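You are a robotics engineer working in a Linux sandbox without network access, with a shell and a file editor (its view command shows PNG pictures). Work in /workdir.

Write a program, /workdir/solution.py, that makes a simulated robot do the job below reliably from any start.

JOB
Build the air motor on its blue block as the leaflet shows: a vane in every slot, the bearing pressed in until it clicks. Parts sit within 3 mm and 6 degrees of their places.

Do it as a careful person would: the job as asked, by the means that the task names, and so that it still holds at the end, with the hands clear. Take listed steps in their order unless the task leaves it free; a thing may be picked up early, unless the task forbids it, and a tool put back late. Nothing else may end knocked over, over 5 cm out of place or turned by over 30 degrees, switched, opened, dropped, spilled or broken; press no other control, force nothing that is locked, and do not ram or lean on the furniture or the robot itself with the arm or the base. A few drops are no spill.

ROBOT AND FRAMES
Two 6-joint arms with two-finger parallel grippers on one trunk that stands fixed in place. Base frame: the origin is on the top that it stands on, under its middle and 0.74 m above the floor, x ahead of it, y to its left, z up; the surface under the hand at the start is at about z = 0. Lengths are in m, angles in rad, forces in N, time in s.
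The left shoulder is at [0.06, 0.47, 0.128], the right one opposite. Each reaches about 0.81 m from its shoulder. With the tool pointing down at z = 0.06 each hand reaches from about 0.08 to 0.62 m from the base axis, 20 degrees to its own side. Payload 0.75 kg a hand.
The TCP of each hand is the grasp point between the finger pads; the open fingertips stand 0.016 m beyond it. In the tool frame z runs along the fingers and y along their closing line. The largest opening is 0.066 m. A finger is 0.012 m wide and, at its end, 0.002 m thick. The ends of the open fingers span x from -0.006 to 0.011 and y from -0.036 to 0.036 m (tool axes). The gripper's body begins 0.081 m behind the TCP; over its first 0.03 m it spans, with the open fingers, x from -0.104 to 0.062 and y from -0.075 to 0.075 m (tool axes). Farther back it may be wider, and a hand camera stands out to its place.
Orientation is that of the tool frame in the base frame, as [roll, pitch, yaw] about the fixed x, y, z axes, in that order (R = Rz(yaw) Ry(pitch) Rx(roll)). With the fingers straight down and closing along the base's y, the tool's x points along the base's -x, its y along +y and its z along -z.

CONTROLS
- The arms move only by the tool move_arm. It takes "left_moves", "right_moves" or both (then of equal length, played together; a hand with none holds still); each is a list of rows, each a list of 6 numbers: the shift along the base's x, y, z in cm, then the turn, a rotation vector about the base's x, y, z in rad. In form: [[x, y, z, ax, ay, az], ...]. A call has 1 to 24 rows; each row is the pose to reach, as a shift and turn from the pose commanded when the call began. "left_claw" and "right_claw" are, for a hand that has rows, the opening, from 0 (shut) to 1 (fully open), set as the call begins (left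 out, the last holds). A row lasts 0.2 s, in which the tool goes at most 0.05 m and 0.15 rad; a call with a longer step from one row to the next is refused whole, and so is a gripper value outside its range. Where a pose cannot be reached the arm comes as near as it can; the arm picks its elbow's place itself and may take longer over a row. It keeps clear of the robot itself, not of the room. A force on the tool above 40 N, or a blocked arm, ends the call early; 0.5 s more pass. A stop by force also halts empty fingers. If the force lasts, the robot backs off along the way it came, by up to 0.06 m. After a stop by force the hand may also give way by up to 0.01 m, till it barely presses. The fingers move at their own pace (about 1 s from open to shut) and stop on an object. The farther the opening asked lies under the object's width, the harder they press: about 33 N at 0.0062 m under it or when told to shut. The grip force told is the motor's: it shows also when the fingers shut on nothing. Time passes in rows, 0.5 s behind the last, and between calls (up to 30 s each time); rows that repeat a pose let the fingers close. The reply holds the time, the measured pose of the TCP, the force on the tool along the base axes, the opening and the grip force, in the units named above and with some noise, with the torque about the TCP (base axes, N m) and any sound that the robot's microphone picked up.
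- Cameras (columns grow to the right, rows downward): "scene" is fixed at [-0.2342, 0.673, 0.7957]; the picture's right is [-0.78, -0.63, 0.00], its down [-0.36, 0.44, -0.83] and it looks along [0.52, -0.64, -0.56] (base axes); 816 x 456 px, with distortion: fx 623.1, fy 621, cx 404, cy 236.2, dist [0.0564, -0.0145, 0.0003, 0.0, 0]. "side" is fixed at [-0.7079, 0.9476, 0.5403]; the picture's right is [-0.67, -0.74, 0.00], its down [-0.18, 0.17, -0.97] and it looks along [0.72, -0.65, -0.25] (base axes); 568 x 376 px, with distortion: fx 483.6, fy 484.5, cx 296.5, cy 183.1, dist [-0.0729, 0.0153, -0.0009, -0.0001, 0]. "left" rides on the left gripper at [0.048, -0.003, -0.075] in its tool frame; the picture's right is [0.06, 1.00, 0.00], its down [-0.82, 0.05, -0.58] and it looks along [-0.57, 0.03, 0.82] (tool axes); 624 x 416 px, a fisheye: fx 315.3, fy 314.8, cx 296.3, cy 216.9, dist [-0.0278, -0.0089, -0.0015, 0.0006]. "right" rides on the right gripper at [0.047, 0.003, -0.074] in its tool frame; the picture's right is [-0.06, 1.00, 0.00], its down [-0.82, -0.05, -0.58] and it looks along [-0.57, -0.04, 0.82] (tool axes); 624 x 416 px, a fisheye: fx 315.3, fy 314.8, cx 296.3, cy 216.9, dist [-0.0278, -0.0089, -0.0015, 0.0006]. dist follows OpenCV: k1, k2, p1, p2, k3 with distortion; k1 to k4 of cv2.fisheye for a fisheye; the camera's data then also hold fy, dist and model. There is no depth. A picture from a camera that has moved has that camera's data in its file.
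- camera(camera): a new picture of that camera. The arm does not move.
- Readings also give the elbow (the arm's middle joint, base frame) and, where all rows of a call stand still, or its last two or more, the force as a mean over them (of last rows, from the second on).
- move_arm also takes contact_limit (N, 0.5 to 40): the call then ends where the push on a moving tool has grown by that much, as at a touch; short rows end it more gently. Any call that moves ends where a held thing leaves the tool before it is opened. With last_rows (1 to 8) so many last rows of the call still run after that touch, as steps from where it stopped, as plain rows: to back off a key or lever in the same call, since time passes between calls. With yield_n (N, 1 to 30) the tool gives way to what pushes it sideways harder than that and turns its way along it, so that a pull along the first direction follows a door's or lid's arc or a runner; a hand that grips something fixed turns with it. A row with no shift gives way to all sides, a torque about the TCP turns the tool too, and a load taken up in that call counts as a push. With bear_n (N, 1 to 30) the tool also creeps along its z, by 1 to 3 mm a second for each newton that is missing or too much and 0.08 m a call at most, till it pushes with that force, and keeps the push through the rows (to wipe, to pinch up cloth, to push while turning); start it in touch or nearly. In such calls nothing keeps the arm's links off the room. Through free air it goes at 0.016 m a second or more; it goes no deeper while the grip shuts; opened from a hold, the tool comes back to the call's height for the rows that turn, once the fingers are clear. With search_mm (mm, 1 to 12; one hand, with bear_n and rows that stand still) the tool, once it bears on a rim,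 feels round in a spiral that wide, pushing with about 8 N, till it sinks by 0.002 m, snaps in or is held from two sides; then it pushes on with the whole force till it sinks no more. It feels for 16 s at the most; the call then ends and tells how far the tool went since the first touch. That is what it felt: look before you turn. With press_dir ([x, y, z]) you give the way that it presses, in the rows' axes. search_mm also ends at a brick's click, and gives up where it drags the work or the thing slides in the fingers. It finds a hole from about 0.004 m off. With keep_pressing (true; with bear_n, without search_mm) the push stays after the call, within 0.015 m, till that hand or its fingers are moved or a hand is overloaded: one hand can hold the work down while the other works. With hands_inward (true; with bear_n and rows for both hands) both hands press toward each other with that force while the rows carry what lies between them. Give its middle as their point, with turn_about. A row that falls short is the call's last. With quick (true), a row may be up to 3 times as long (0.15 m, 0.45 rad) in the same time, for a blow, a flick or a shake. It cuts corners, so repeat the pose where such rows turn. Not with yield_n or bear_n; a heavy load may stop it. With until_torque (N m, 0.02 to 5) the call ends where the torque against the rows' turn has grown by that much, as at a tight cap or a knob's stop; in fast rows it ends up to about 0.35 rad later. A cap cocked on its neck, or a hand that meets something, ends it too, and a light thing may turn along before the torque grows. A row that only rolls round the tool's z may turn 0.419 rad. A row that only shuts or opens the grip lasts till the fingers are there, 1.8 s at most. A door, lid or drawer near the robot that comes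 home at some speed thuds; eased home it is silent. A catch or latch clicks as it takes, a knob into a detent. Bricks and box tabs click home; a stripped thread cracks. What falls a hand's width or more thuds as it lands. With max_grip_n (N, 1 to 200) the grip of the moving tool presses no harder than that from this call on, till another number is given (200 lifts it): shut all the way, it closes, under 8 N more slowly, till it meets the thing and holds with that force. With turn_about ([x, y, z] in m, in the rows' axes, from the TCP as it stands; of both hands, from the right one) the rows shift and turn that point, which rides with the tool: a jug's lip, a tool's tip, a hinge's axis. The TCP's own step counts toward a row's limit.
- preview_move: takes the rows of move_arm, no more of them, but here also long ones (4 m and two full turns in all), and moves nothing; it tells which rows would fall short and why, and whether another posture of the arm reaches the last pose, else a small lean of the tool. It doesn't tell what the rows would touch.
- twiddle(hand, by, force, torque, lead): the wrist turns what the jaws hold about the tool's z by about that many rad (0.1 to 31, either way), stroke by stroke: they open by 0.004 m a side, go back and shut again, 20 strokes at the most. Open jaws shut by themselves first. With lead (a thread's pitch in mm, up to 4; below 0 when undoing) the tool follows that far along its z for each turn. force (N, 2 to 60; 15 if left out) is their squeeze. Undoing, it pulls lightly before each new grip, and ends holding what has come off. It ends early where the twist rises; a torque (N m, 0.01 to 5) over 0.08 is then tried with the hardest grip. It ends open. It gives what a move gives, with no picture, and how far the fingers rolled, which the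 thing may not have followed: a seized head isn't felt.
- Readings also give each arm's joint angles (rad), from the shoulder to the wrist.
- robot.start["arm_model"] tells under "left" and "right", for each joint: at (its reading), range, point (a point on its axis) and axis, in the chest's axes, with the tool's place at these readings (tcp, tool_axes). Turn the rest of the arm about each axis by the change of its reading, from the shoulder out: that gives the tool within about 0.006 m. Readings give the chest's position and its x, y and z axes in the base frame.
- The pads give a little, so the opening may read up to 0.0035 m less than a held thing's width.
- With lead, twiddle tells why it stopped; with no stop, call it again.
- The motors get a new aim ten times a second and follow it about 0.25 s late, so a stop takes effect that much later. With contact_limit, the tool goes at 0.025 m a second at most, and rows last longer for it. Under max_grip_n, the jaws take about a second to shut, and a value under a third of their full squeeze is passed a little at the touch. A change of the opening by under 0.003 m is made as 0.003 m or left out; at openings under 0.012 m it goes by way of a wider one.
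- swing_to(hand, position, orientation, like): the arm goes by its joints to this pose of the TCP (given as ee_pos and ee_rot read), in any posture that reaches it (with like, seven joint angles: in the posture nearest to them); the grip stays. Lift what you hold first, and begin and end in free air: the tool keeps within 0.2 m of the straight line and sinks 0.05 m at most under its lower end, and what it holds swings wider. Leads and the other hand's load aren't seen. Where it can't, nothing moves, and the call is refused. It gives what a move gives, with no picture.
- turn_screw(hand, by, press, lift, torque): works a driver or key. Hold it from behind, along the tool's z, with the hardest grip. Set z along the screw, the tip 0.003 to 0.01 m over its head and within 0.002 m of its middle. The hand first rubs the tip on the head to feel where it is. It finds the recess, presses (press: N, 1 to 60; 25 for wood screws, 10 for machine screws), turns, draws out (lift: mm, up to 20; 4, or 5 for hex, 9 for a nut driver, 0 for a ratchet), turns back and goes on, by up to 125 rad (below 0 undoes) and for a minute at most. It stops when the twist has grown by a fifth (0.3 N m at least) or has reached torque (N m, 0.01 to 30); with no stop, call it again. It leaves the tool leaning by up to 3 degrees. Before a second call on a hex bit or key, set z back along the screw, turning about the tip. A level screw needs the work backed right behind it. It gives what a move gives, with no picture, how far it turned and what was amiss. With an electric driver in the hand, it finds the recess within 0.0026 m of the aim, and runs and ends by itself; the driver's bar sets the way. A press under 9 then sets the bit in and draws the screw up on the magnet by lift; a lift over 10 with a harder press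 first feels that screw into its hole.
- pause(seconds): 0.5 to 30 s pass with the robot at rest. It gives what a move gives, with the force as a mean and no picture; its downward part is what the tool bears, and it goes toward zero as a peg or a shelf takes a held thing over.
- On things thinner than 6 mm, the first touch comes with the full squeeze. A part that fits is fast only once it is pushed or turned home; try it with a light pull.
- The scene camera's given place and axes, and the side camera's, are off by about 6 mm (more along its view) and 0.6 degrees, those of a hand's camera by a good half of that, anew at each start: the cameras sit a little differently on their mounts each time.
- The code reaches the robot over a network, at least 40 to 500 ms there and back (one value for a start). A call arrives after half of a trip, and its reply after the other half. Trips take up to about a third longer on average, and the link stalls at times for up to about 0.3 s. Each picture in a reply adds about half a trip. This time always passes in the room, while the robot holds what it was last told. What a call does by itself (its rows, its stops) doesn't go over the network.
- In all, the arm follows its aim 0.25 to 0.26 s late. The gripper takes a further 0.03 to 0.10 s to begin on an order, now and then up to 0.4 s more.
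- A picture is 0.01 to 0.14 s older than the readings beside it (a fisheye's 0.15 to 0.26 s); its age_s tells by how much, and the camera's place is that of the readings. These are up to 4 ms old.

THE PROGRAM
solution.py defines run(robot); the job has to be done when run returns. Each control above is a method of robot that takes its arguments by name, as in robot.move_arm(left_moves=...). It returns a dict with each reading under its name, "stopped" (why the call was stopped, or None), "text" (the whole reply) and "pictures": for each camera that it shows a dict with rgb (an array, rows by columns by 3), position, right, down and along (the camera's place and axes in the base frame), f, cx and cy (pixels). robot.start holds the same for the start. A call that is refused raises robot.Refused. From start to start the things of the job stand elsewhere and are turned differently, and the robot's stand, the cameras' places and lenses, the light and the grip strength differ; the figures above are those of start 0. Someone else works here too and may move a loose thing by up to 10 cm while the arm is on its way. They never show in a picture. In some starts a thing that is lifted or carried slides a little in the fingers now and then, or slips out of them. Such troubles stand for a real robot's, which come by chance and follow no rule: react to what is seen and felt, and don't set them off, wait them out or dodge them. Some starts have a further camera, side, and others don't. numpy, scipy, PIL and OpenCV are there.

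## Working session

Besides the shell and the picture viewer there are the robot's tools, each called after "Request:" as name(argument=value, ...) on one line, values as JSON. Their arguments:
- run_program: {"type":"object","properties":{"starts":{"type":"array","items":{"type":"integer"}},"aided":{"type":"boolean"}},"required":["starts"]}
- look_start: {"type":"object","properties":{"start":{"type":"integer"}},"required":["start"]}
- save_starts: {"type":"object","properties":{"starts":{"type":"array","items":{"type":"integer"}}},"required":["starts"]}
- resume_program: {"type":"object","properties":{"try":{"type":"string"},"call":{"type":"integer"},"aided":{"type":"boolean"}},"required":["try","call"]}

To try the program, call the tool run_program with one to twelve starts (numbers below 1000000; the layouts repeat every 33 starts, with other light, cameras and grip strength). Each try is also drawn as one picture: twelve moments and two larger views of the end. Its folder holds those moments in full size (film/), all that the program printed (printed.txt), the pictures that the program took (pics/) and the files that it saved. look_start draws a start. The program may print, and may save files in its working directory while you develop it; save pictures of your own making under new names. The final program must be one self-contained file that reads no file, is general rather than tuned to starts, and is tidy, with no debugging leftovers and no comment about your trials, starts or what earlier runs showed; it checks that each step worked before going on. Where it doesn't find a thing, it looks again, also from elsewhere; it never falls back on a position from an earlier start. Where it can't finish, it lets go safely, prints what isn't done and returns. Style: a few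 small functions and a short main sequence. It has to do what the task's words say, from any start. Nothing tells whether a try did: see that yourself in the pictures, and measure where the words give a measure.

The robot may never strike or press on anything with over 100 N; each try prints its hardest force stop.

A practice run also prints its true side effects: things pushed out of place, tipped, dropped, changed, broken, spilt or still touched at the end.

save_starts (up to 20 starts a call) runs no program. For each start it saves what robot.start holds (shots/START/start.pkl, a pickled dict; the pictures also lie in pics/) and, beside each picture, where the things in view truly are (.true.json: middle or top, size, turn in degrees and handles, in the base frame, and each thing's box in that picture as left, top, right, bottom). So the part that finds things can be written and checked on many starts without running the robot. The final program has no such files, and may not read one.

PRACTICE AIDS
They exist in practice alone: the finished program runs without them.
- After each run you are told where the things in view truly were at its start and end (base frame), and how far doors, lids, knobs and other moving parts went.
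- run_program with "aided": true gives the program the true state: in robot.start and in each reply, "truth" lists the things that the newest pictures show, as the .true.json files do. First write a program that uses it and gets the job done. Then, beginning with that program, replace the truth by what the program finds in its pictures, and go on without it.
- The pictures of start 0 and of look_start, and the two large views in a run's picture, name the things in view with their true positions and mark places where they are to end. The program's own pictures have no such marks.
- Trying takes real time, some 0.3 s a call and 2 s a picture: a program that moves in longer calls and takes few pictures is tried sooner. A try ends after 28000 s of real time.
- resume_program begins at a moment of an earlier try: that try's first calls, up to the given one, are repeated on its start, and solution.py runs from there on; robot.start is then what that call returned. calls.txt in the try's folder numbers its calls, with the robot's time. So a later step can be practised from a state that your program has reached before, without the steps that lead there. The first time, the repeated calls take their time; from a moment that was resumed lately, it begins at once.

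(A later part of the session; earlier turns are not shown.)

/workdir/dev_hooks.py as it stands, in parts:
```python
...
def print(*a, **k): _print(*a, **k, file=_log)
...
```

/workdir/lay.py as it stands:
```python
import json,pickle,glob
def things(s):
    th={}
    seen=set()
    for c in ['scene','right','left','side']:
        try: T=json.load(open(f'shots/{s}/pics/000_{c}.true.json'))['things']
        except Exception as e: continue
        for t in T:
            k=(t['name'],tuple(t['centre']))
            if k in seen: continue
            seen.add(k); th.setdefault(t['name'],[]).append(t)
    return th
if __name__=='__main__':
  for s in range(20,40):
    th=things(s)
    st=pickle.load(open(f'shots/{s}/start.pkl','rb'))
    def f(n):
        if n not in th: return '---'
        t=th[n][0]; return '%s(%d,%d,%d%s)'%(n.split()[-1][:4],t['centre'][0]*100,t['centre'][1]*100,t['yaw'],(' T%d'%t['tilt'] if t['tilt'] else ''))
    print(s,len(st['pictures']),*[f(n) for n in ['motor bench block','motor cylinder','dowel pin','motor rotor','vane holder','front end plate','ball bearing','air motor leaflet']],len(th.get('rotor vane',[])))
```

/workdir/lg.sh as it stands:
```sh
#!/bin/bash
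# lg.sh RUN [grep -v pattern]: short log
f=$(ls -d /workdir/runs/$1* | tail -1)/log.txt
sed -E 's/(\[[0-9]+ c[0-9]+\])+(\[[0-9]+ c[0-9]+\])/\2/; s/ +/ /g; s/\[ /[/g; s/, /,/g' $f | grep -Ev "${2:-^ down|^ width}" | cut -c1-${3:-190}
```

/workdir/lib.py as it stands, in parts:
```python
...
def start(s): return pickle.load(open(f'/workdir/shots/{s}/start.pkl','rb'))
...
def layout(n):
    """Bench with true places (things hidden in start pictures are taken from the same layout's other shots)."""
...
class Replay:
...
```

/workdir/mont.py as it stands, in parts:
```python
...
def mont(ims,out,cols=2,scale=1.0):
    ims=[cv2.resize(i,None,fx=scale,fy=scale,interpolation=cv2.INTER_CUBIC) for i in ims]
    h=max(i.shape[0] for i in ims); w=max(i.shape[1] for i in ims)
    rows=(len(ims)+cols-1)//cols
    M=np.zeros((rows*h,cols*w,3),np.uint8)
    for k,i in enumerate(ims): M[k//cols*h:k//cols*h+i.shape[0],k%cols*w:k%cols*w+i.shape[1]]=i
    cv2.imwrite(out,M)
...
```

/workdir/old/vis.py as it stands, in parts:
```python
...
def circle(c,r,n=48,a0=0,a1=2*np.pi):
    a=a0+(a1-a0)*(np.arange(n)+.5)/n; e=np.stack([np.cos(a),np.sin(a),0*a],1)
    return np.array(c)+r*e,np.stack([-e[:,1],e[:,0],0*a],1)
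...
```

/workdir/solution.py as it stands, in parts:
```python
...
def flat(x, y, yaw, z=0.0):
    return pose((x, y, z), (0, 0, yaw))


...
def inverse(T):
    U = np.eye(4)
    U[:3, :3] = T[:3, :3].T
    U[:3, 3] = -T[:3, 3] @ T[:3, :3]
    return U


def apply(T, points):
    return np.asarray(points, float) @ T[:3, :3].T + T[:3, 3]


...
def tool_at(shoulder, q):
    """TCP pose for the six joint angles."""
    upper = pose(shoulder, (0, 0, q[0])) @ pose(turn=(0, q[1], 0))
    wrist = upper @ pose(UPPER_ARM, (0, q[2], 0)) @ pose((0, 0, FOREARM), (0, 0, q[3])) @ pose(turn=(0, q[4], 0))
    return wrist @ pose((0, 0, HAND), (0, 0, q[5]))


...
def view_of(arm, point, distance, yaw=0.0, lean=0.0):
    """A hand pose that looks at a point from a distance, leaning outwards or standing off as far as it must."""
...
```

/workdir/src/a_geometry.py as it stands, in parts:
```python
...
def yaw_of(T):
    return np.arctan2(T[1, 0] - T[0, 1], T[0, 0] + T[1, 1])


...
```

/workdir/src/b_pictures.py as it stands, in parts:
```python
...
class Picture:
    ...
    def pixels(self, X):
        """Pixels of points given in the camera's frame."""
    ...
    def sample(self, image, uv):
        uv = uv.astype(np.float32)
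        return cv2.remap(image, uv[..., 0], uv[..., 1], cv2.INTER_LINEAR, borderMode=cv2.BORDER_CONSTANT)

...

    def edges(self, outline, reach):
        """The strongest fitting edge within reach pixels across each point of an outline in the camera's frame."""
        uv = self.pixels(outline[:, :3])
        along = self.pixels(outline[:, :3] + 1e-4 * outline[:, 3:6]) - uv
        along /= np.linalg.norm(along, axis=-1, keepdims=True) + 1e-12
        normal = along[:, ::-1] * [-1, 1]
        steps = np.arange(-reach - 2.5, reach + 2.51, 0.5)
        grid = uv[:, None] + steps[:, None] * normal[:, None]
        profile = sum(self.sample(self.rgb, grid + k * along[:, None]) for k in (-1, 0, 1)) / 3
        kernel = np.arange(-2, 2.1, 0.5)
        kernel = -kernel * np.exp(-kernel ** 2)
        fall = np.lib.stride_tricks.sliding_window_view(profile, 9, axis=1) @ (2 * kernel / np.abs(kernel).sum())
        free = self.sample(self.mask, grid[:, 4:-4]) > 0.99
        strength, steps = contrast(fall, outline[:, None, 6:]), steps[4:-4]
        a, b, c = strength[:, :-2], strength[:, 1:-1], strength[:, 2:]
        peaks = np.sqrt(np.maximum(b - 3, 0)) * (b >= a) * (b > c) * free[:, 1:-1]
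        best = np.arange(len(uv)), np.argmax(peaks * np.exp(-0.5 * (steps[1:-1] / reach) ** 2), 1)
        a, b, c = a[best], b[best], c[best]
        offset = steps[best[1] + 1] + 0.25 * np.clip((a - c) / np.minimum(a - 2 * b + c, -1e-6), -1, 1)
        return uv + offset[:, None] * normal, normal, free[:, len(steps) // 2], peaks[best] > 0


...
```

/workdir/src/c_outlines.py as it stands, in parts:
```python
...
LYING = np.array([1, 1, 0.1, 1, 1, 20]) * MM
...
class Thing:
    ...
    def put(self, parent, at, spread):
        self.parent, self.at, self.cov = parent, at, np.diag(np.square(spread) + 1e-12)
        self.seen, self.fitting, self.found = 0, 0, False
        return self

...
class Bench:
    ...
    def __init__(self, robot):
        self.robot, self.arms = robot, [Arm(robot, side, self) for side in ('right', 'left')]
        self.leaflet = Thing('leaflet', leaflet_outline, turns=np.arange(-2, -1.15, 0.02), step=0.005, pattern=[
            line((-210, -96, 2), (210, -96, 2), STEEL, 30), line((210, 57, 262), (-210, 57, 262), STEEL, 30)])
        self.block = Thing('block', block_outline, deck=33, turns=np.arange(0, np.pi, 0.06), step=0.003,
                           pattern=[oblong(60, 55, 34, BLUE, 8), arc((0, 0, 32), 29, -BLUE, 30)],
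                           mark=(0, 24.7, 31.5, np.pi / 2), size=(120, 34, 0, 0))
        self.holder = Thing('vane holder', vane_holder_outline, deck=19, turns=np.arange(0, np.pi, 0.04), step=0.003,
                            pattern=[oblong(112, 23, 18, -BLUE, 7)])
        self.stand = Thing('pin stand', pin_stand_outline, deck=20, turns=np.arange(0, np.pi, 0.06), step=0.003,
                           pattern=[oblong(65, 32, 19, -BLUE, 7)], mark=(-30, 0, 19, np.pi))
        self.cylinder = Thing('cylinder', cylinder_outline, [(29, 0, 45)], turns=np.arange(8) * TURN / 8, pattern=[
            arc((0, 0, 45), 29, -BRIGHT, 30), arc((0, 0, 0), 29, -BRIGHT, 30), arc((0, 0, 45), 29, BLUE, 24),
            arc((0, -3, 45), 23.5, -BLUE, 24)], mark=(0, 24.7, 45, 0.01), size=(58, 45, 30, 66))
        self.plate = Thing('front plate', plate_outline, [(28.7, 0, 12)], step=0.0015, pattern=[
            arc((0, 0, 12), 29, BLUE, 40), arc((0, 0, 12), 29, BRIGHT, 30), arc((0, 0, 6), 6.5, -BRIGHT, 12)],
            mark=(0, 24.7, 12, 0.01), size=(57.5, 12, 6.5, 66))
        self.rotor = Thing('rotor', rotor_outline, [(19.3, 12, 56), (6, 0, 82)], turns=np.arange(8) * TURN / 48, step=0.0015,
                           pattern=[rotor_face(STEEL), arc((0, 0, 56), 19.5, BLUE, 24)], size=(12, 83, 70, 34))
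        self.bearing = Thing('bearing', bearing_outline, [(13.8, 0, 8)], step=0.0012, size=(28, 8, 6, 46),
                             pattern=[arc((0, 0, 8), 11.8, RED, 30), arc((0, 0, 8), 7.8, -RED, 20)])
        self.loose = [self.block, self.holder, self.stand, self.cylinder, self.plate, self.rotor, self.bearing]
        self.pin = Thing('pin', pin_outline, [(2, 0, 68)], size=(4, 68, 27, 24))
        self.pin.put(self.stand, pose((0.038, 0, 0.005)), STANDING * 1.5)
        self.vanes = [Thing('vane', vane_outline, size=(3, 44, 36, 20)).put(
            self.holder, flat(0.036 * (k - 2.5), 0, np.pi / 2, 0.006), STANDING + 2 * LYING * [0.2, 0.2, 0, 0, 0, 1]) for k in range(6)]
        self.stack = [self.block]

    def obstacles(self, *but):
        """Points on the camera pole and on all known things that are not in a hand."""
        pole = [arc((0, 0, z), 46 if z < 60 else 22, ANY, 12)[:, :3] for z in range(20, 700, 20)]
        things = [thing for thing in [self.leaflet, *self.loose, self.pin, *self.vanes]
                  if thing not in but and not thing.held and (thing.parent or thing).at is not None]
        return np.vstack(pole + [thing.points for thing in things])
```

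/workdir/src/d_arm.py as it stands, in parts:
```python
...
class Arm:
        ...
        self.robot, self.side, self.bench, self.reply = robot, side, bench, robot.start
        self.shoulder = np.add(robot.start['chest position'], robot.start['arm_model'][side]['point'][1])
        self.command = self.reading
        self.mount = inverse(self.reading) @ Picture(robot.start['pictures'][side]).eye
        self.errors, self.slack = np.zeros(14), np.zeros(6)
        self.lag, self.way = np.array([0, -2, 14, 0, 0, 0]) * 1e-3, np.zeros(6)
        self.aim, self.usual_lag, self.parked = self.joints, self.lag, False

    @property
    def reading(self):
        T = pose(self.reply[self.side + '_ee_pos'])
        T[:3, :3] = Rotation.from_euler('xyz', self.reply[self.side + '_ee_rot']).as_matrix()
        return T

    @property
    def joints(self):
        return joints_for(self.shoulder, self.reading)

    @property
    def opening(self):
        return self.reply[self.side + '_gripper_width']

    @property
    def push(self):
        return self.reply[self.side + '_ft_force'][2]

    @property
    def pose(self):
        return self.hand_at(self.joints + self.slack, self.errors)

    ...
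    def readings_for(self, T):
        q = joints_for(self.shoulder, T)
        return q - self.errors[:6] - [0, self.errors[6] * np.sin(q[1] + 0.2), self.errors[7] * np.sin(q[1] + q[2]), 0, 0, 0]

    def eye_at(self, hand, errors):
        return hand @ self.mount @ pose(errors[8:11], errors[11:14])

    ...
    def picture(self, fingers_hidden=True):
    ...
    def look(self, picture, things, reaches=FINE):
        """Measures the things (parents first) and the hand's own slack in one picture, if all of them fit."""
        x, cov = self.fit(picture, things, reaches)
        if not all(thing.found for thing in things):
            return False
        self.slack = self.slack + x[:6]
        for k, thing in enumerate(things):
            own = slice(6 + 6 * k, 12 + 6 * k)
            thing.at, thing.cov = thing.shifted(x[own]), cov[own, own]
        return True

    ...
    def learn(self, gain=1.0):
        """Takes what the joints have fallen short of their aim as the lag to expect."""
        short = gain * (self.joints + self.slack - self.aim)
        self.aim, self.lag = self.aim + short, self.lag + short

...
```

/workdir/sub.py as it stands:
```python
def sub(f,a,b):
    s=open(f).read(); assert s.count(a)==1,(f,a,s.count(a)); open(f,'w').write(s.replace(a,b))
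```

```bash
cd /workdir; ./lg.sh 035 'xxxx' 600 | head -70
```

```text
CHECKPOINT s11 call 453
plan rotor right 2.26 lean 0.15 [0.9 0.12 1.82 0.05 1.06 -0.04] [0.9 0.12 1.82 0.05 1.06 -0.04]
[1 c456] settle front plate [-0.52 -0.1 11.45 1.02 -2.55] [(79,77),(7,7),(37,29),(22,18),(84,73)] [0.11 0.11 0.15 1.16 1.16 4.51]
[2 c458] settle front plate [0.07 0.27 -0.02 1.42 1.32] [(76,73),(7,7),(37,26),(22,16),(77,64)] [0.11 0.12 0.15 1.16 1.17 4.33]
[3 c461] round [-0.75 -0.31 0.09 1.3 0.98] [(71,70),(7,7),(37,26),(22,17),(67,52)]
 press 6 [-0.35 0.22 -6.32 1.78 1.49] [2.1,1.1,10.4] [('bearing',[304,-149,86],-148.0,3)] [] ['stopped','text','time_s','left_ee_pos','left_ee_rot','left_ft_force','left_mean force','left_moment','left_gripper_width','left_grip_force','left_joint angles','left_elbow','right_ee_pos','right_ee_rot','right_ft_force','right_mean force','right_moment','right_gripper_width','right_grip_force','right_joint angles','right_elbow',"right joints allow a turn about the tool's z of",'chest position','chest axes','truth','pictures']
 press 12 [-0.16 0.54 -6.63 5.72 1.68] [1.4,0.8,16.0] [('bearing',[305,-149,86],-148.0,3)] [] ['stopped','text','time_s','left_ee_pos','left_ee_rot','left_ft_force','left_mean force','left_moment','left_gripper_width','left_grip_force','left_joint angles','left_elbow','right_ee_pos','right_ee_rot','right_ft_force','right_mean force','right_moment','right_gripper_width','right_grip_force','right_joint angles','right_elbow',"right joints allow a turn about the tool's z of",'chest position','chest axes','truth','pictures']
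SOUND heard: snap
 press 18 [0.49 1.51 -6.83 13.69 2. ] [-1.7,-1.8,20.2] [('bearing',[305,-148,85],-148.0,0)] ['heard: snap'] ['stopped','text','time_s','left_ee_pos','left_ee_rot','left_ft_force','left_mean force','left_moment','left_gripper_width','left_grip_force','left_joint angles','left_elbow','right_ee_pos','right_ee_rot','right_ft_force','right_mean force','right_moment','right_gripper_width','right_grip_force','right_joint angles','right_elbow',"right joints allow a turn about the tool's z of",'chest position','chest axes','heard','truth','pictures']
 press 24 [1.21 2.62 -6.83 24.74 0.43] [-2.7,-3.5,30.7] [('bearing',[305,-148,85],-148.0,0)] [] ['stopped','text','time_s','left_ee_pos','left_ee_rot','left_ft_force','left_mean force','left_moment','left_gripper_width','left_grip_force','left_joint angles','left_elbow','right_ee_pos','right_ee_rot','right_ft_force','right_mean force','right_moment','right_gripper_width','right_grip_force','right_joint angles','right_elbow',"right joints allow a turn about the tool's z of",'chest position','chest axes','truth','pictures']
 press 30 [1.35 2.92 -6.82 29.74 0.63] [-4.4,-6.6,36.7] [('bearing',[305,-148,85],-148.0,0)] [] ['stopped','text','time_s','left_ee_pos','left_ee_rot','left_ft_force','left_mean force','left_moment','left_gripper_width','left_grip_force','left_joint angles','left_elbow','right_ee_pos','right_ee_rot','right_ft_force','right_mean force','right_moment','right_gripper_width','right_grip_force','right_joint angles','right_elbow',"right joints allow a turn about the tool's z of",'chest position','chest axes','truth','pictures']
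[15 c469] heights [51,51,55,55,57,58,56,56,-8,-48,-59]
 pressed bearing 0.003 [('bearing',[304,-148,85],-148.0,0)]
[27 c471] heights [51,53,56,56,56,58,58,35,-41,-49,-51]
 pressed bearing 0.003 [('bearing',[304,-148,85],-148.0,0)]
```

View /workdir/runs/035_start0/film.png

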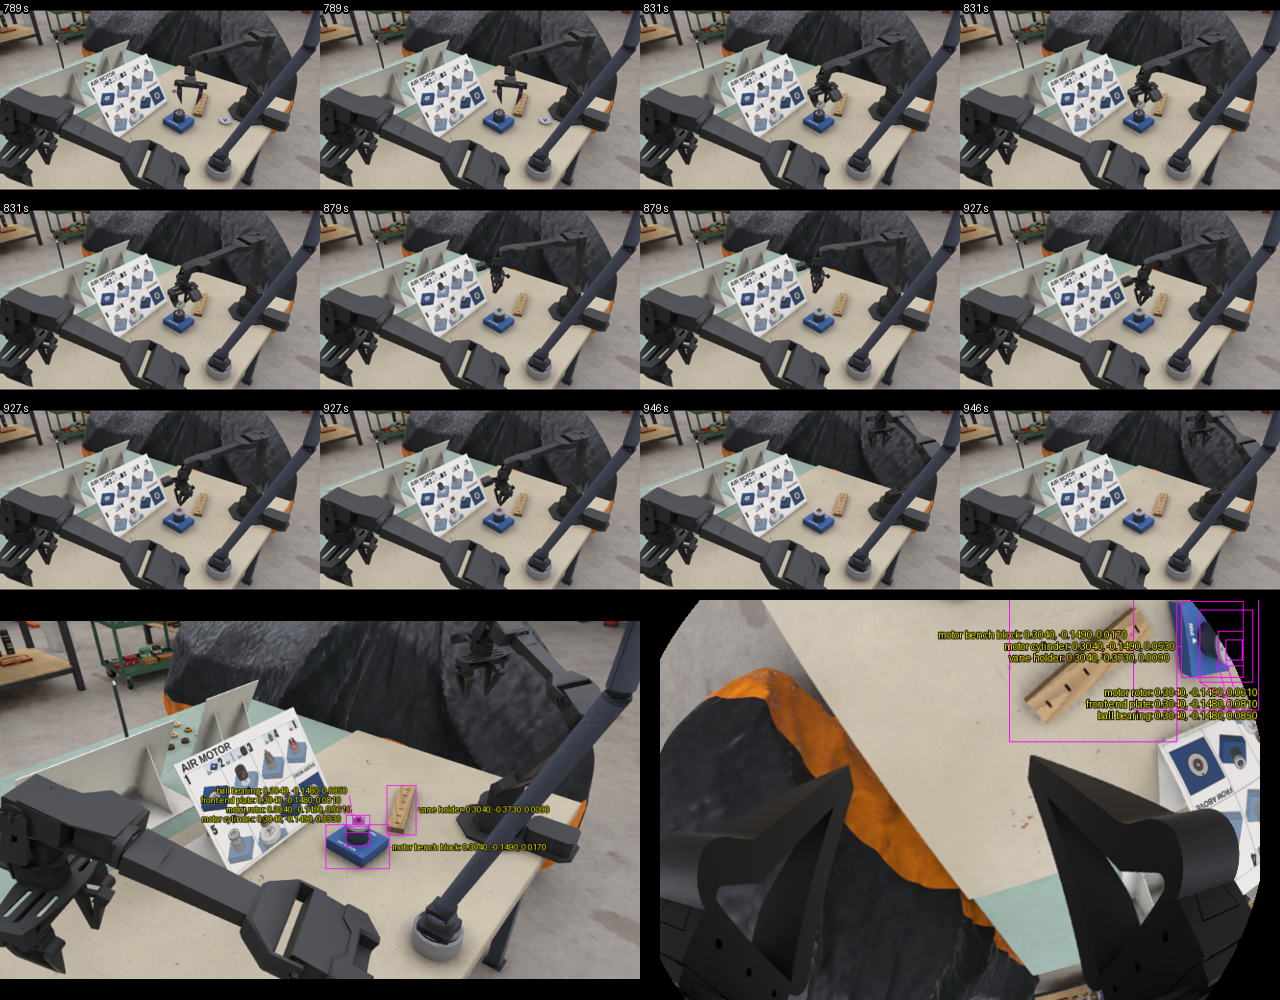

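```bash
cd /workdir
./lg.sh 031 'settle|round|peek|held|width' 220 | grep -E "plan|placed|32.0"; ./lg.sh 032 'settle|round|peek|held|width' 220 | grep -E "plan|placed|32.0"; grep -h CHECKPOINT runs/03[01]*/log.txt | sed 's/.*CHECK/CHECK/' | tr '\n' ';'
```

```text
plan rotor right 1.17 lean 0.0 [1.43 0.41 1.5 0.03 1.24 -0.09] [0.91 0.23 1.71 0.03 1.21 -0.01]
[16 c178] placed rotor [-0.19 0.04 0.31 0.06 4.99] [0.16 0.18 0.6 1. 1. 4.18] [(95,95),(17,16),(115,88),(98,91)] [('rotor',[304,-149,61],-123.0,0)]
[17 c180] placed rotor [0.04 0.05 0.07 0.08 2.77] [0.12 0.16 0.39 1. 1. 3.7 ] [(71,71),(17,15),(114,93),(96,89)] [('rotor',[304,-149,61],-123.0,0)]
plan vane right 1.58 lean 0.3 [-0.06 -0.23 2.49 0.25 0.63 -0.56] [0.89 -0.01 2.01 0.06 0.84 -0.05]
[29 c211] lower vane 32.0 [-0.29 0.34 -0.27 2.21 1.48] 0.0 [(76,64),(17,15),(79,59),(46,30),(18,17)] [('vane',[296,-162,85],57.0,1)]
 placed vane 0.032 [('vane',[296,-161,52],54.0,0)]
plan vane right 2.02 lean 0.3 [0.1 -0.28 2.53 0.18 0.62 -0.35] [1.06 0.33 1.55 -0.22 1.45 2.28]
[48 c240] lower vane 32.0 [1.15 0.48 -0.5 2.97 -0.12] -0.4 [(87,71),(0,0),(70,44),(46,29),(18,17)] [('vane',[296,-161,52],54.0,0)]
 placed vane 0.012 [('vane',[296,-134,52],-62.0,0),('vane',[296,-161,52],54.0,0)]
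plan vane right 2.14 lean 0.3 [0.27 -0.31 2.55 0.09 0.6 -0.11] [0.77 0.36 1.51 0.25 1.49 -2.29]
[70 c275] lower vane 32.0 [-0.47 -0.06 0.23 1.96 4.77] -0.3 [(95,80),(13,13),(74,53),(48,43),(17,12)] [('vane',[296,-161,52],54.0,0)]
 placed vane 0.02 [('vane',[319,-149,52],178.0,0),('vane',[296,-134,52],-62.0,0),('vane',[296,-161,52],54.0,0)]
plan vane right 3.06 lean 0.15 [0.44 -0.22 2.45 0.02 0.77 0.1 ] [0.9 0.16 1.77 0.05 1.07 -0.04]
[90 c306] lower vane 32.0 [-0.86 -0.13 0.4 6.46 -1.01] 0.7 [(72,72),(17,15),(102,93),(90,67),(8,8)] [('vane',[296,-161,52],54.0,0)]
 placed vane 0.0 [('vane',[311,-137,52],58.0,0),('vane',[319,-149,52],178.0,0),('vane',[296,-134,52],-62.0,0),('vane',[296,-161,52],54.0,0)]
plan vane right 5.48 lean 0.75 [0.76 -0.44 2.86 -1.48 0.25 1.83] [1.29 0.09 2.06 -0.86 1.02 1.9 ]
[113 c343] lower vane 32.0 [-0.2 -0.12 0.28 3.16 4.16] 1.3 [(69,52),(17,17),(103,67),(76,55),(23,17)] [('vane',[296,-161,52],55.0,0)]
 placed vane inf [('vane',[289,-148,52],-2.0,0),('vane',[311,-137,52],58.0,0),('vane',[319,-149,52],178.0,0),('vane',[296,-134,52],-62.0,0),('vane',[296,-161,52],55.0,0)]
plan vane right 5.9 lean 0.9 [1.09 -0.31 2.89 -1.87 0.56 2.48] [0.45 0.2 2. 1.02 1.21 -2.03]
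[137 c379] lower vane 32.0 [-0.51 0.57 0.88 4.25 -2.62] 2.4 [(48,43),(17,17),(104,74),(71,44),(22,21)] [('vane',[296,-161,52],55.0,0)]
plan vane right 2.14 lean 0.3 [0.78 -0.25 2.5 -0.16 0.62 0.57] [0.73 0.13 1.83 0.35 1.12 -1.38]
[12 c376] lower vane 32.0 [-0.51 -0.19 -0.55 2.69 1.92] 0.0 [(84,72),(17,17),(75,60),(45,35),(16,11)] [(84,14.3,1)]
 placed vane 0.004 [(52,13.6,0),(52,13.9,0),(52,14.0,0),(52,14.8,0),(52,16.1,0),(52,17.0,0)]
plan front plate right 1.95 lean 0.0 [1.11 -0.35 2.71 0.03 0.78 1.14] [0.92 0.22 1.74 0.03 1.19 -1.32]
CHECKPOINT s0 call 69;CHECKPOINT s1 call 96;CHECKPOINT s2 call 140;CHECKPOINT s3 call 215;CHECKPOINT s4 call 248;CHECKPOINT s5 call 277;CHECKPOINT s6 call 308;CHECKPOINT s2 call 140;CHECKPOINT s3 call 180;CHECKPOINT s4 call 215;CHECKPOINT s5 call 244;CHECKPOINT s6 call 279;CHECKPOINT s7 call 310;CHECKPOINT s8 call 347;
```

```bash
cd /workdir; cat t12.py; cat t10.py; cat mont.py; python - <<'E'
from lib import *
for n in range(33):
    b=layout(n); L=b.leaflet
    print(n, None if L.at is None else (np.round(L.pose[:2,3]*1e3), round(np.degrees(yaw_of(L.pose)))), end=' | ')
E
```

```text
exec(open('lib.py').read())
b=load('027','s1')['bench']; arm=b.arms[0]; part=b.cylinder; part.score=0
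arm.reply=dict(arm.reply); arm.reply['right_gripper_width']=0.0576
for c in (135,138,141,153):
    d=shot('027',c)
    if c==135: print([k for k in d])
    d.setdefault('f',d.get('fx'))
    arm.robot=Replay(d); pic=arm.picture()
    best=None
    for z in (0,4,8):
        part.put(arm,pose((0,0,z*MM))@inverse(up(.030)@pointing_down(-np.pi/2+.15)@inverse(TIPS)),SLIDING)
        arm.look(pic,[part],WIDE); part.at=turned_by_mark(pic,part); part.doubt(.5); arm.look(pic,[part])
        if best is None or part.score>best[0]: best=(part.score,part.seen,part.at)
    at=best[2]; print(c,best[:2],apply(at,[0,0,.03])*1e3,(at[:3,2]*1e3),at[:3,1]*1e3)
from lib import *
import time,sys
sector=np.vstack([line((9,2.2,56),(18,2.2,56),BRIGHT,3),line((18,-2.2,56),(9,-2.2,56),BRIGHT,3),arc((0,0,56),19.5,STEEL,4,.2,TURN/6-.2)])
PAT={'motor bench block':(np.vstack([oblong(60,55,34,BLUE,8),arc((0,0,32),29,-BLUE,30)]),np.arange(0,np.pi,.07),.003),
'motor cylinder':(np.vstack([arc((0,0,45),29,-BRIGHT,40),arc((0,0,0),29,-BRIGHT,40),arc((0,0,45),29,BLUE,30),arc((0,-2,45),23,-BLUE,20)]),[0],.002),
'front end plate':(np.vstack([arc((0,0,12),29,BLUE,40),arc((0,0,12),29,BRIGHT,30),arc((0,0,6),6.5,-BRIGHT,12)]),[0],.0015),
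'ball bearing':(np.vstack([arc((0,0,8),11.8,RED,30),arc((0,0,8),7.8,-RED,20)]),[0],.0012),
'motor rotor':(np.vstack([placed(spin(k*TURN/6),sector) for k in range(6)]+[arc((0,0,56),19.5,BLUE,24)]),np.arange(0,TURN/6,TURN/48),.0015),
'vane holder':(oblong(112,23,18,-BLUE,7),np.arange(0,np.pi,.05),.003),
'dowel pin':(np.vstack([oblong(65,32,19,-BLUE,7),arc((-30,0,19),6.4,-BRIGHT,12)]),np.arange(0,TURN,.08),.003),
'air motor leaflet':(np.vstack([line((-210,-96,2),(210,-96,2),STEEL,30),line((210,57,262),(-210,57,262),STEEL,30)]),np.arange(-1.85,-1.3,.02),.005)}
if __name__=='__main__':
  for name in sys.argv[1:] or PAT:
    out=[];t0=time.time()
    for s in range(33):
        th=true_things(s)
        if name not in th: continue
        T=tflat(th[name][0])
        if name=='dowel pin': T=T@pose((-.038,0,0))
        pic=Picture(start(s)['pictures']['scene'])
        P=search(pic,*PAT[name],TABLE)
        d=[np.linalg.norm(p[1][:2,3]-T[:2,3]) for p in P]; k=int(np.argmin(d))
        out.append('%d:%.0f/%.0f'%(s,P[0][0]*100,P[1][0]*100) if d[0]<.03 else '[%d rank%d %.0f/%.0f]'%(s,k,P[k][0]*100,P[0][0]*100) if d[k]<.03 else '[%d MISS %.0f]'%(s,P[0][0]*100))
    print(name,'%.1fs'%((time.time()-t0)/33),' '.join(out))
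import sys,cv2,numpy as np
def mont(ims,out,cols=2,scale=1.0):
    ims=[cv2.resize(i,None,fx=scale,fy=scale,interpolation=cv2.INTER_CUBIC) for i in ims]
    h=max(i.shape[0] for i in ims); w=max(i.shape[1] for i in ims)
    rows=(len(ims)+cols-1)//cols
    M=np.zeros((rows*h,cols*w,3),np.uint8)
    for k,i in enumerate(ims): M[k//cols*h:k//cols*h+i.shape[0],k%cols*w:k%cols*w+i.shape[1]]=i
    cv2.imwrite(out,M)
if __name__=='__main__':
    out,cols,scale=sys.argv[1],int(sys.argv[2]),float(sys.argv[3])
    ims=[]
    for f in sys.argv[4:]:
        i=cv2.imread(f); cv2.putText(i,f.split('/')[-1][:-4],(5,15),0,0.5,(0,255,255),1); ims.append(i)
    mont(ims,out,cols,scale)
0 (array([565., -68.]), -88) | 1 None | 2 None | 3 (array([491., -61.]), -88) | 4 None | 5 (array([ 521., -124.]), -92) | 6 (array([ 586., -137.]), -93) | 7 None | 8 None | 9 (array([ 556., -107.]), -88) | 10 (array([550., -95.]), -84) | 11 None | 12 (array([ 606., -307.]), -93) | 13 (array([ 581., -277.]), -96) | 14 (array([ 546., -114.]), -93) | 15 None | 16 (array([619., -47.]), -88) | 17 (array([463., -86.]), -89) | 18 None | 19 (array([599.,   6.]), -90) | 20 (array([566., -70.]), -89) | 21 None | 22 (array([ 535., -149.]), -93) | 23 (array([609., -83.]), -90) | 24 (array([524., -54.]), -89) | 25 (array([544., -32.]), -93) | 26 None | 27 (array([575.,  30.]), -90) | 28 (array([ 575., -124.]), -95) | 29 (array([570.,  93.]), -90) | 30 (array([592.,  51.]), -89) | 31 None | 32 None | 
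```

```bash
cd /workdir; cat raw.py ov.py; grep camera runs/032_start0/calls.txt | tail -22 | head -14 | tr '\n' ';'; python raw.py 032 2 2 312,0,312,0 380 2>&1 | tail -1
```

```text
import sys,cv2,glob,os
from mont import mont
if os.path.exists('v/a.png'): os.remove('v/a.png')
run=sorted(glob.glob('runs/'+sys.argv[1]+'*'))[-1]; cols=int(sys.argv[2]); sc=float(sys.argv[3])
x0,y0,x1,y1=map(int,sys.argv[4][1:].split(','))
calls=[int(l.split()[0]) for l in open(run+'/calls.txt') if l.split()[-1]=='camera']
files=[f for f in sorted(glob.glob(run+'/pics/*.png')) if not os.path.basename(f).startswith('000')]
calls=calls[-len(files):]
ims=[]
for n in sys.argv[5:]:
    im=cv2.imread(files[calls.index(int(n))])[y0:y1,x0:x1]
    im=cv2.resize(im,None,fx=sc,fy=sc,interpolation=cv2.INTER_CUBIC); cv2.putText(im,'c'+n,(5,im.shape[0]-8),0,.6,(0,255,255),1); ims.append(im)
mont(ims,'v/a.png',cols,1)
import sys,cv2,glob
from mont import mont
import os
if os.path.exists('v/a.png'): os.remove('v/a.png')
run=sorted(glob.glob('runs/'+sys.argv[1]+'*'))[-1]; cols=int(sys.argv[2]); sc=float(sys.argv[3])
x0,y0,x1,y1=(300,0,900,620) if not sys.argv[4].startswith('c') else map(int,sys.argv.pop(4)[1:].split(','))
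ims=[]
for n in sys.argv[4:]:
    im=cv2.imread(f'{run}/ov{int(n):03d}.jpg')[y0:y1,x0:x1].copy(); cv2.putText(im,n,(5,im.shape[0]-8),0,.8,(0,255,255),2); ims.append(im)
mont(ims,'v/a.png',cols,sc)
351 741.4 s camera;353 743.9 s camera;355 746.4 s camera;357 748.9 s camera;360 751.2 s camera;363 754.8 s camera;366 765.1 s camera;368 769.3 s camera;370 771.5 s camera;372 773.9 s camera;374 775.4 s camera;376 778.5 s camera;381 788.6 s camera;386 804.4 s camera;ValueError: 380 is not in list
```

```bash
cd /workdir; python raw.py 032 2 2.4 c130,0,470,230 381 376
```

```text
(no output)
```

View /workdir/v/a.png

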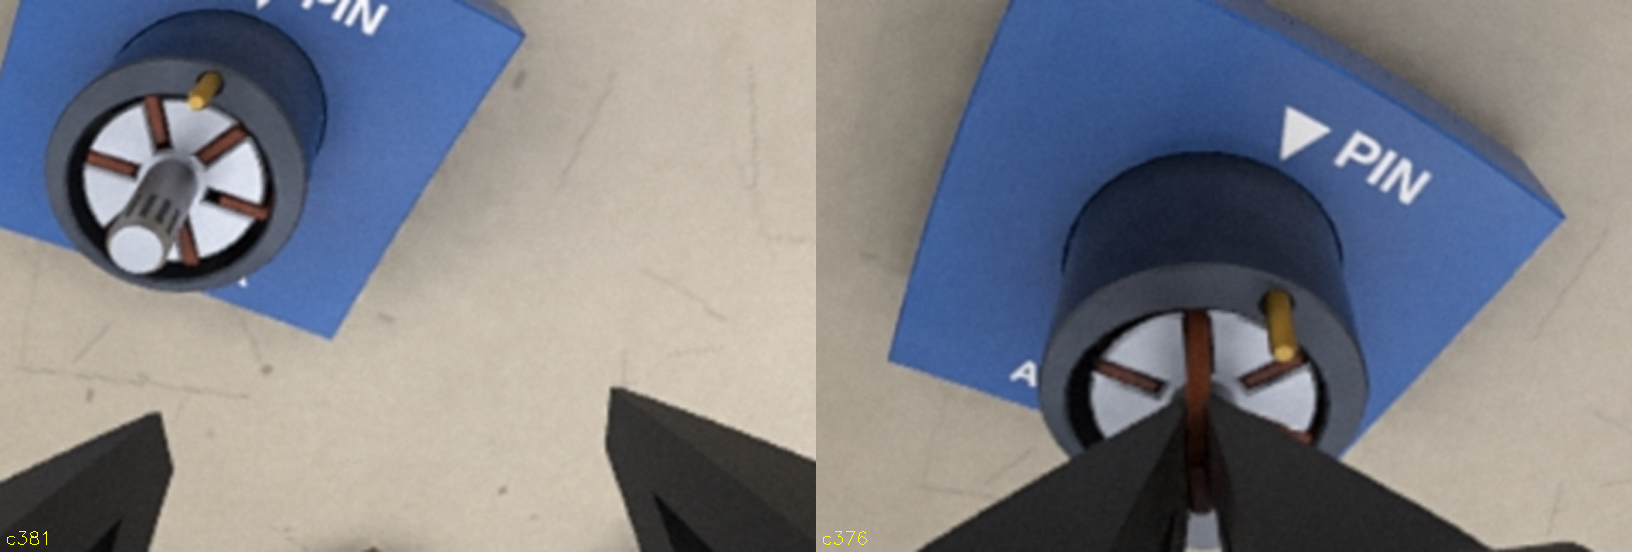

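```bash
cd /workdir; cp -r src src_ctx4; cat > build.sh <<'E'
#!/bin/bash
# build.sh [dev files...]: concatenates src/ (+ dev files) into solution.py; with no dev files, lines ending in #D are left out
cd /workdir
if [ $# -eq 0 ]; then cat src/*.py | grep -v '#D$' > solution.py; else cat src/*.py "$@" > solution.py; fi
python -c "import ast;ast.parse(open('solution.py').read())"
E
python - <<'E'
from sub import sub
sub('src/b_pictures.py','''    def edges(self, outline, reach):''','''    def blank(self, points):
        """Masks the part of the picture that these points of the room span."""
        uv = self.pixels(apply(inverse(self.eye), points)).round().astype(np.int32)
        cv2.fillConvexPoly(self.mask, cv2.convexHull(uv), 0)

    def edges(self, outline, reach):''')
sub('src/d_arm.py','''        self.slack = self.slack + x[:6]
        for k''','''        self.slack = self.slack + x[:6]
        picture.eye = self.eye_at(self.pose, self.errors)
        for k''')
sub('src/d_arm.py','''        short = gain * (self.joints + self.slack - self.aim)
''','''        short = np.clip(self.lag + gain * (self.joints + self.slack - self.aim), -0.07, 0.07) - self.lag
''')
sub('src/c_outlines.py','''    def obstacles(self, *but):''','''    def nearest(self, point):
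        """The arm that carries something, or else the one nearest to a point."""
        busy = [thing.parent for thing in self.things if thing.held]
        return min(busy or self.arms, key=lambda arm: np.linalg.norm(arm.shoulder - point))

    def obstacles(self, *but):''')
sub('src/c_outlines.py','''        things = [thing for thing in [self.leaflet, *self.loose, self.pin, *self.vanes]
                  if thing not in but and not thing.held and (thing.parent or thing).at is not None]
        return np.vstack(pole + [thing.points for thing in things])''','''        return np.vstack(pole + [thing.points for thing in self.things if thing.known and not thing.held and thing not in but])''')
sub('src/c_outlines.py','''        self.stack = [self.block]
''','''        self.things, self.stack = [self.leaflet, *self.loose, self.pin, *self.vanes], [self.block]
''')
sub('src/c_outlines.py','''    @property
    def pose(self):
        return self.at if''','''    @property
    def base(self):
        """The thing that stands on the table and carries this one."""
        return self.parent.base if isinstance(self.parent, Thing) else self

    @property
    def known(self):
        return self.base.at is not None

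    @property
    def pose(self):
        return self.at if''')
E
cat > t14.py <<'E'
from lib import *
import lib,sys
def fake(arm,T,d):
    R=tool_at(arm.shoulder,arm.readings_for(T)); arm.reply=dict(arm.reply)
    arm.reply[arm.side+'_ee_pos']=R[:3,3]; arm.reply[arm.side+'_ee_rot']=Rotation.from_matrix(R[:3,:3]).as_euler('xyz')
    arm.robot=Replay(d); return arm.picture()
def coverage(n,views,dist,lean):
    b=layout(n); st=start(n)
    if b.leaflet.at is None: b.leaflet.put(None,flat(.47,-.1,-np.pi/2),LYING)
    xs,ys=np.arange(-.2,.68,.005),np.arange(-.62,.42,.005)
    G=np.stack(np.meshgrid(xs,ys,.02,indexing='ij'),-1)[:,:,0]; best=np.zeros(G.shape[:2],np.float32)
    for arm in b.arms:
        for r,w in views[arm.side]:
            a=-np.sign(arm.shoulder[1])*w; p=np.array([*(arm.shoulder[:2]+r*np.array([np.cos(a),np.sin(a)])),0])
            try: T=view_of(arm,p,dist,0,lean)
            except Trouble: print('no view',arm.side,r,w); continue
            pic=fake(arm,T,st['pictures'][arm.side]); pic.blank(b.leaflet.points)
            uv=pic.pixels(apply(inverse(pic.eye),G)); m=cv2.erode(pic.sample(pic.mask,uv),np.ones((13,13)),borderValue=1)
            J=np.stack(np.gradient(uv,axis=(0,1)),-1)/5; s=np.linalg.svd(J,compute_uv=False)[...,1]
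            best=np.maximum(best,m*s)
    im=cv2.applyColorMap(np.clip(best*255,0,255).astype(np.uint8),cv2.COLORMAP_JET); im=cv2.resize(im,None,fx=3,fy=3,interpolation=0)
    for k in range(33):
        for t in layout(k).loose:
            if t.at is not None: cv2.circle(im,(int((t.at[1,3]+.62)*600),int((t.at[0,3]+.2)*600)),2,(255,255,255),-1)
    return im[::-1,::-1]
V=[(0.17,0.2),(0.17,1.2),(0.32,0.1),(0.32,1.1),(0.45,0.3),(0.45,0.9),(0.42,1.7)]
mont([coverage(n,dict(right=V,left=V[1::2]+V[-1:]),.28,-.15) for n in (17,19)],'v/a.png',2)
E
python t14.py
```

```text
(no output)
```

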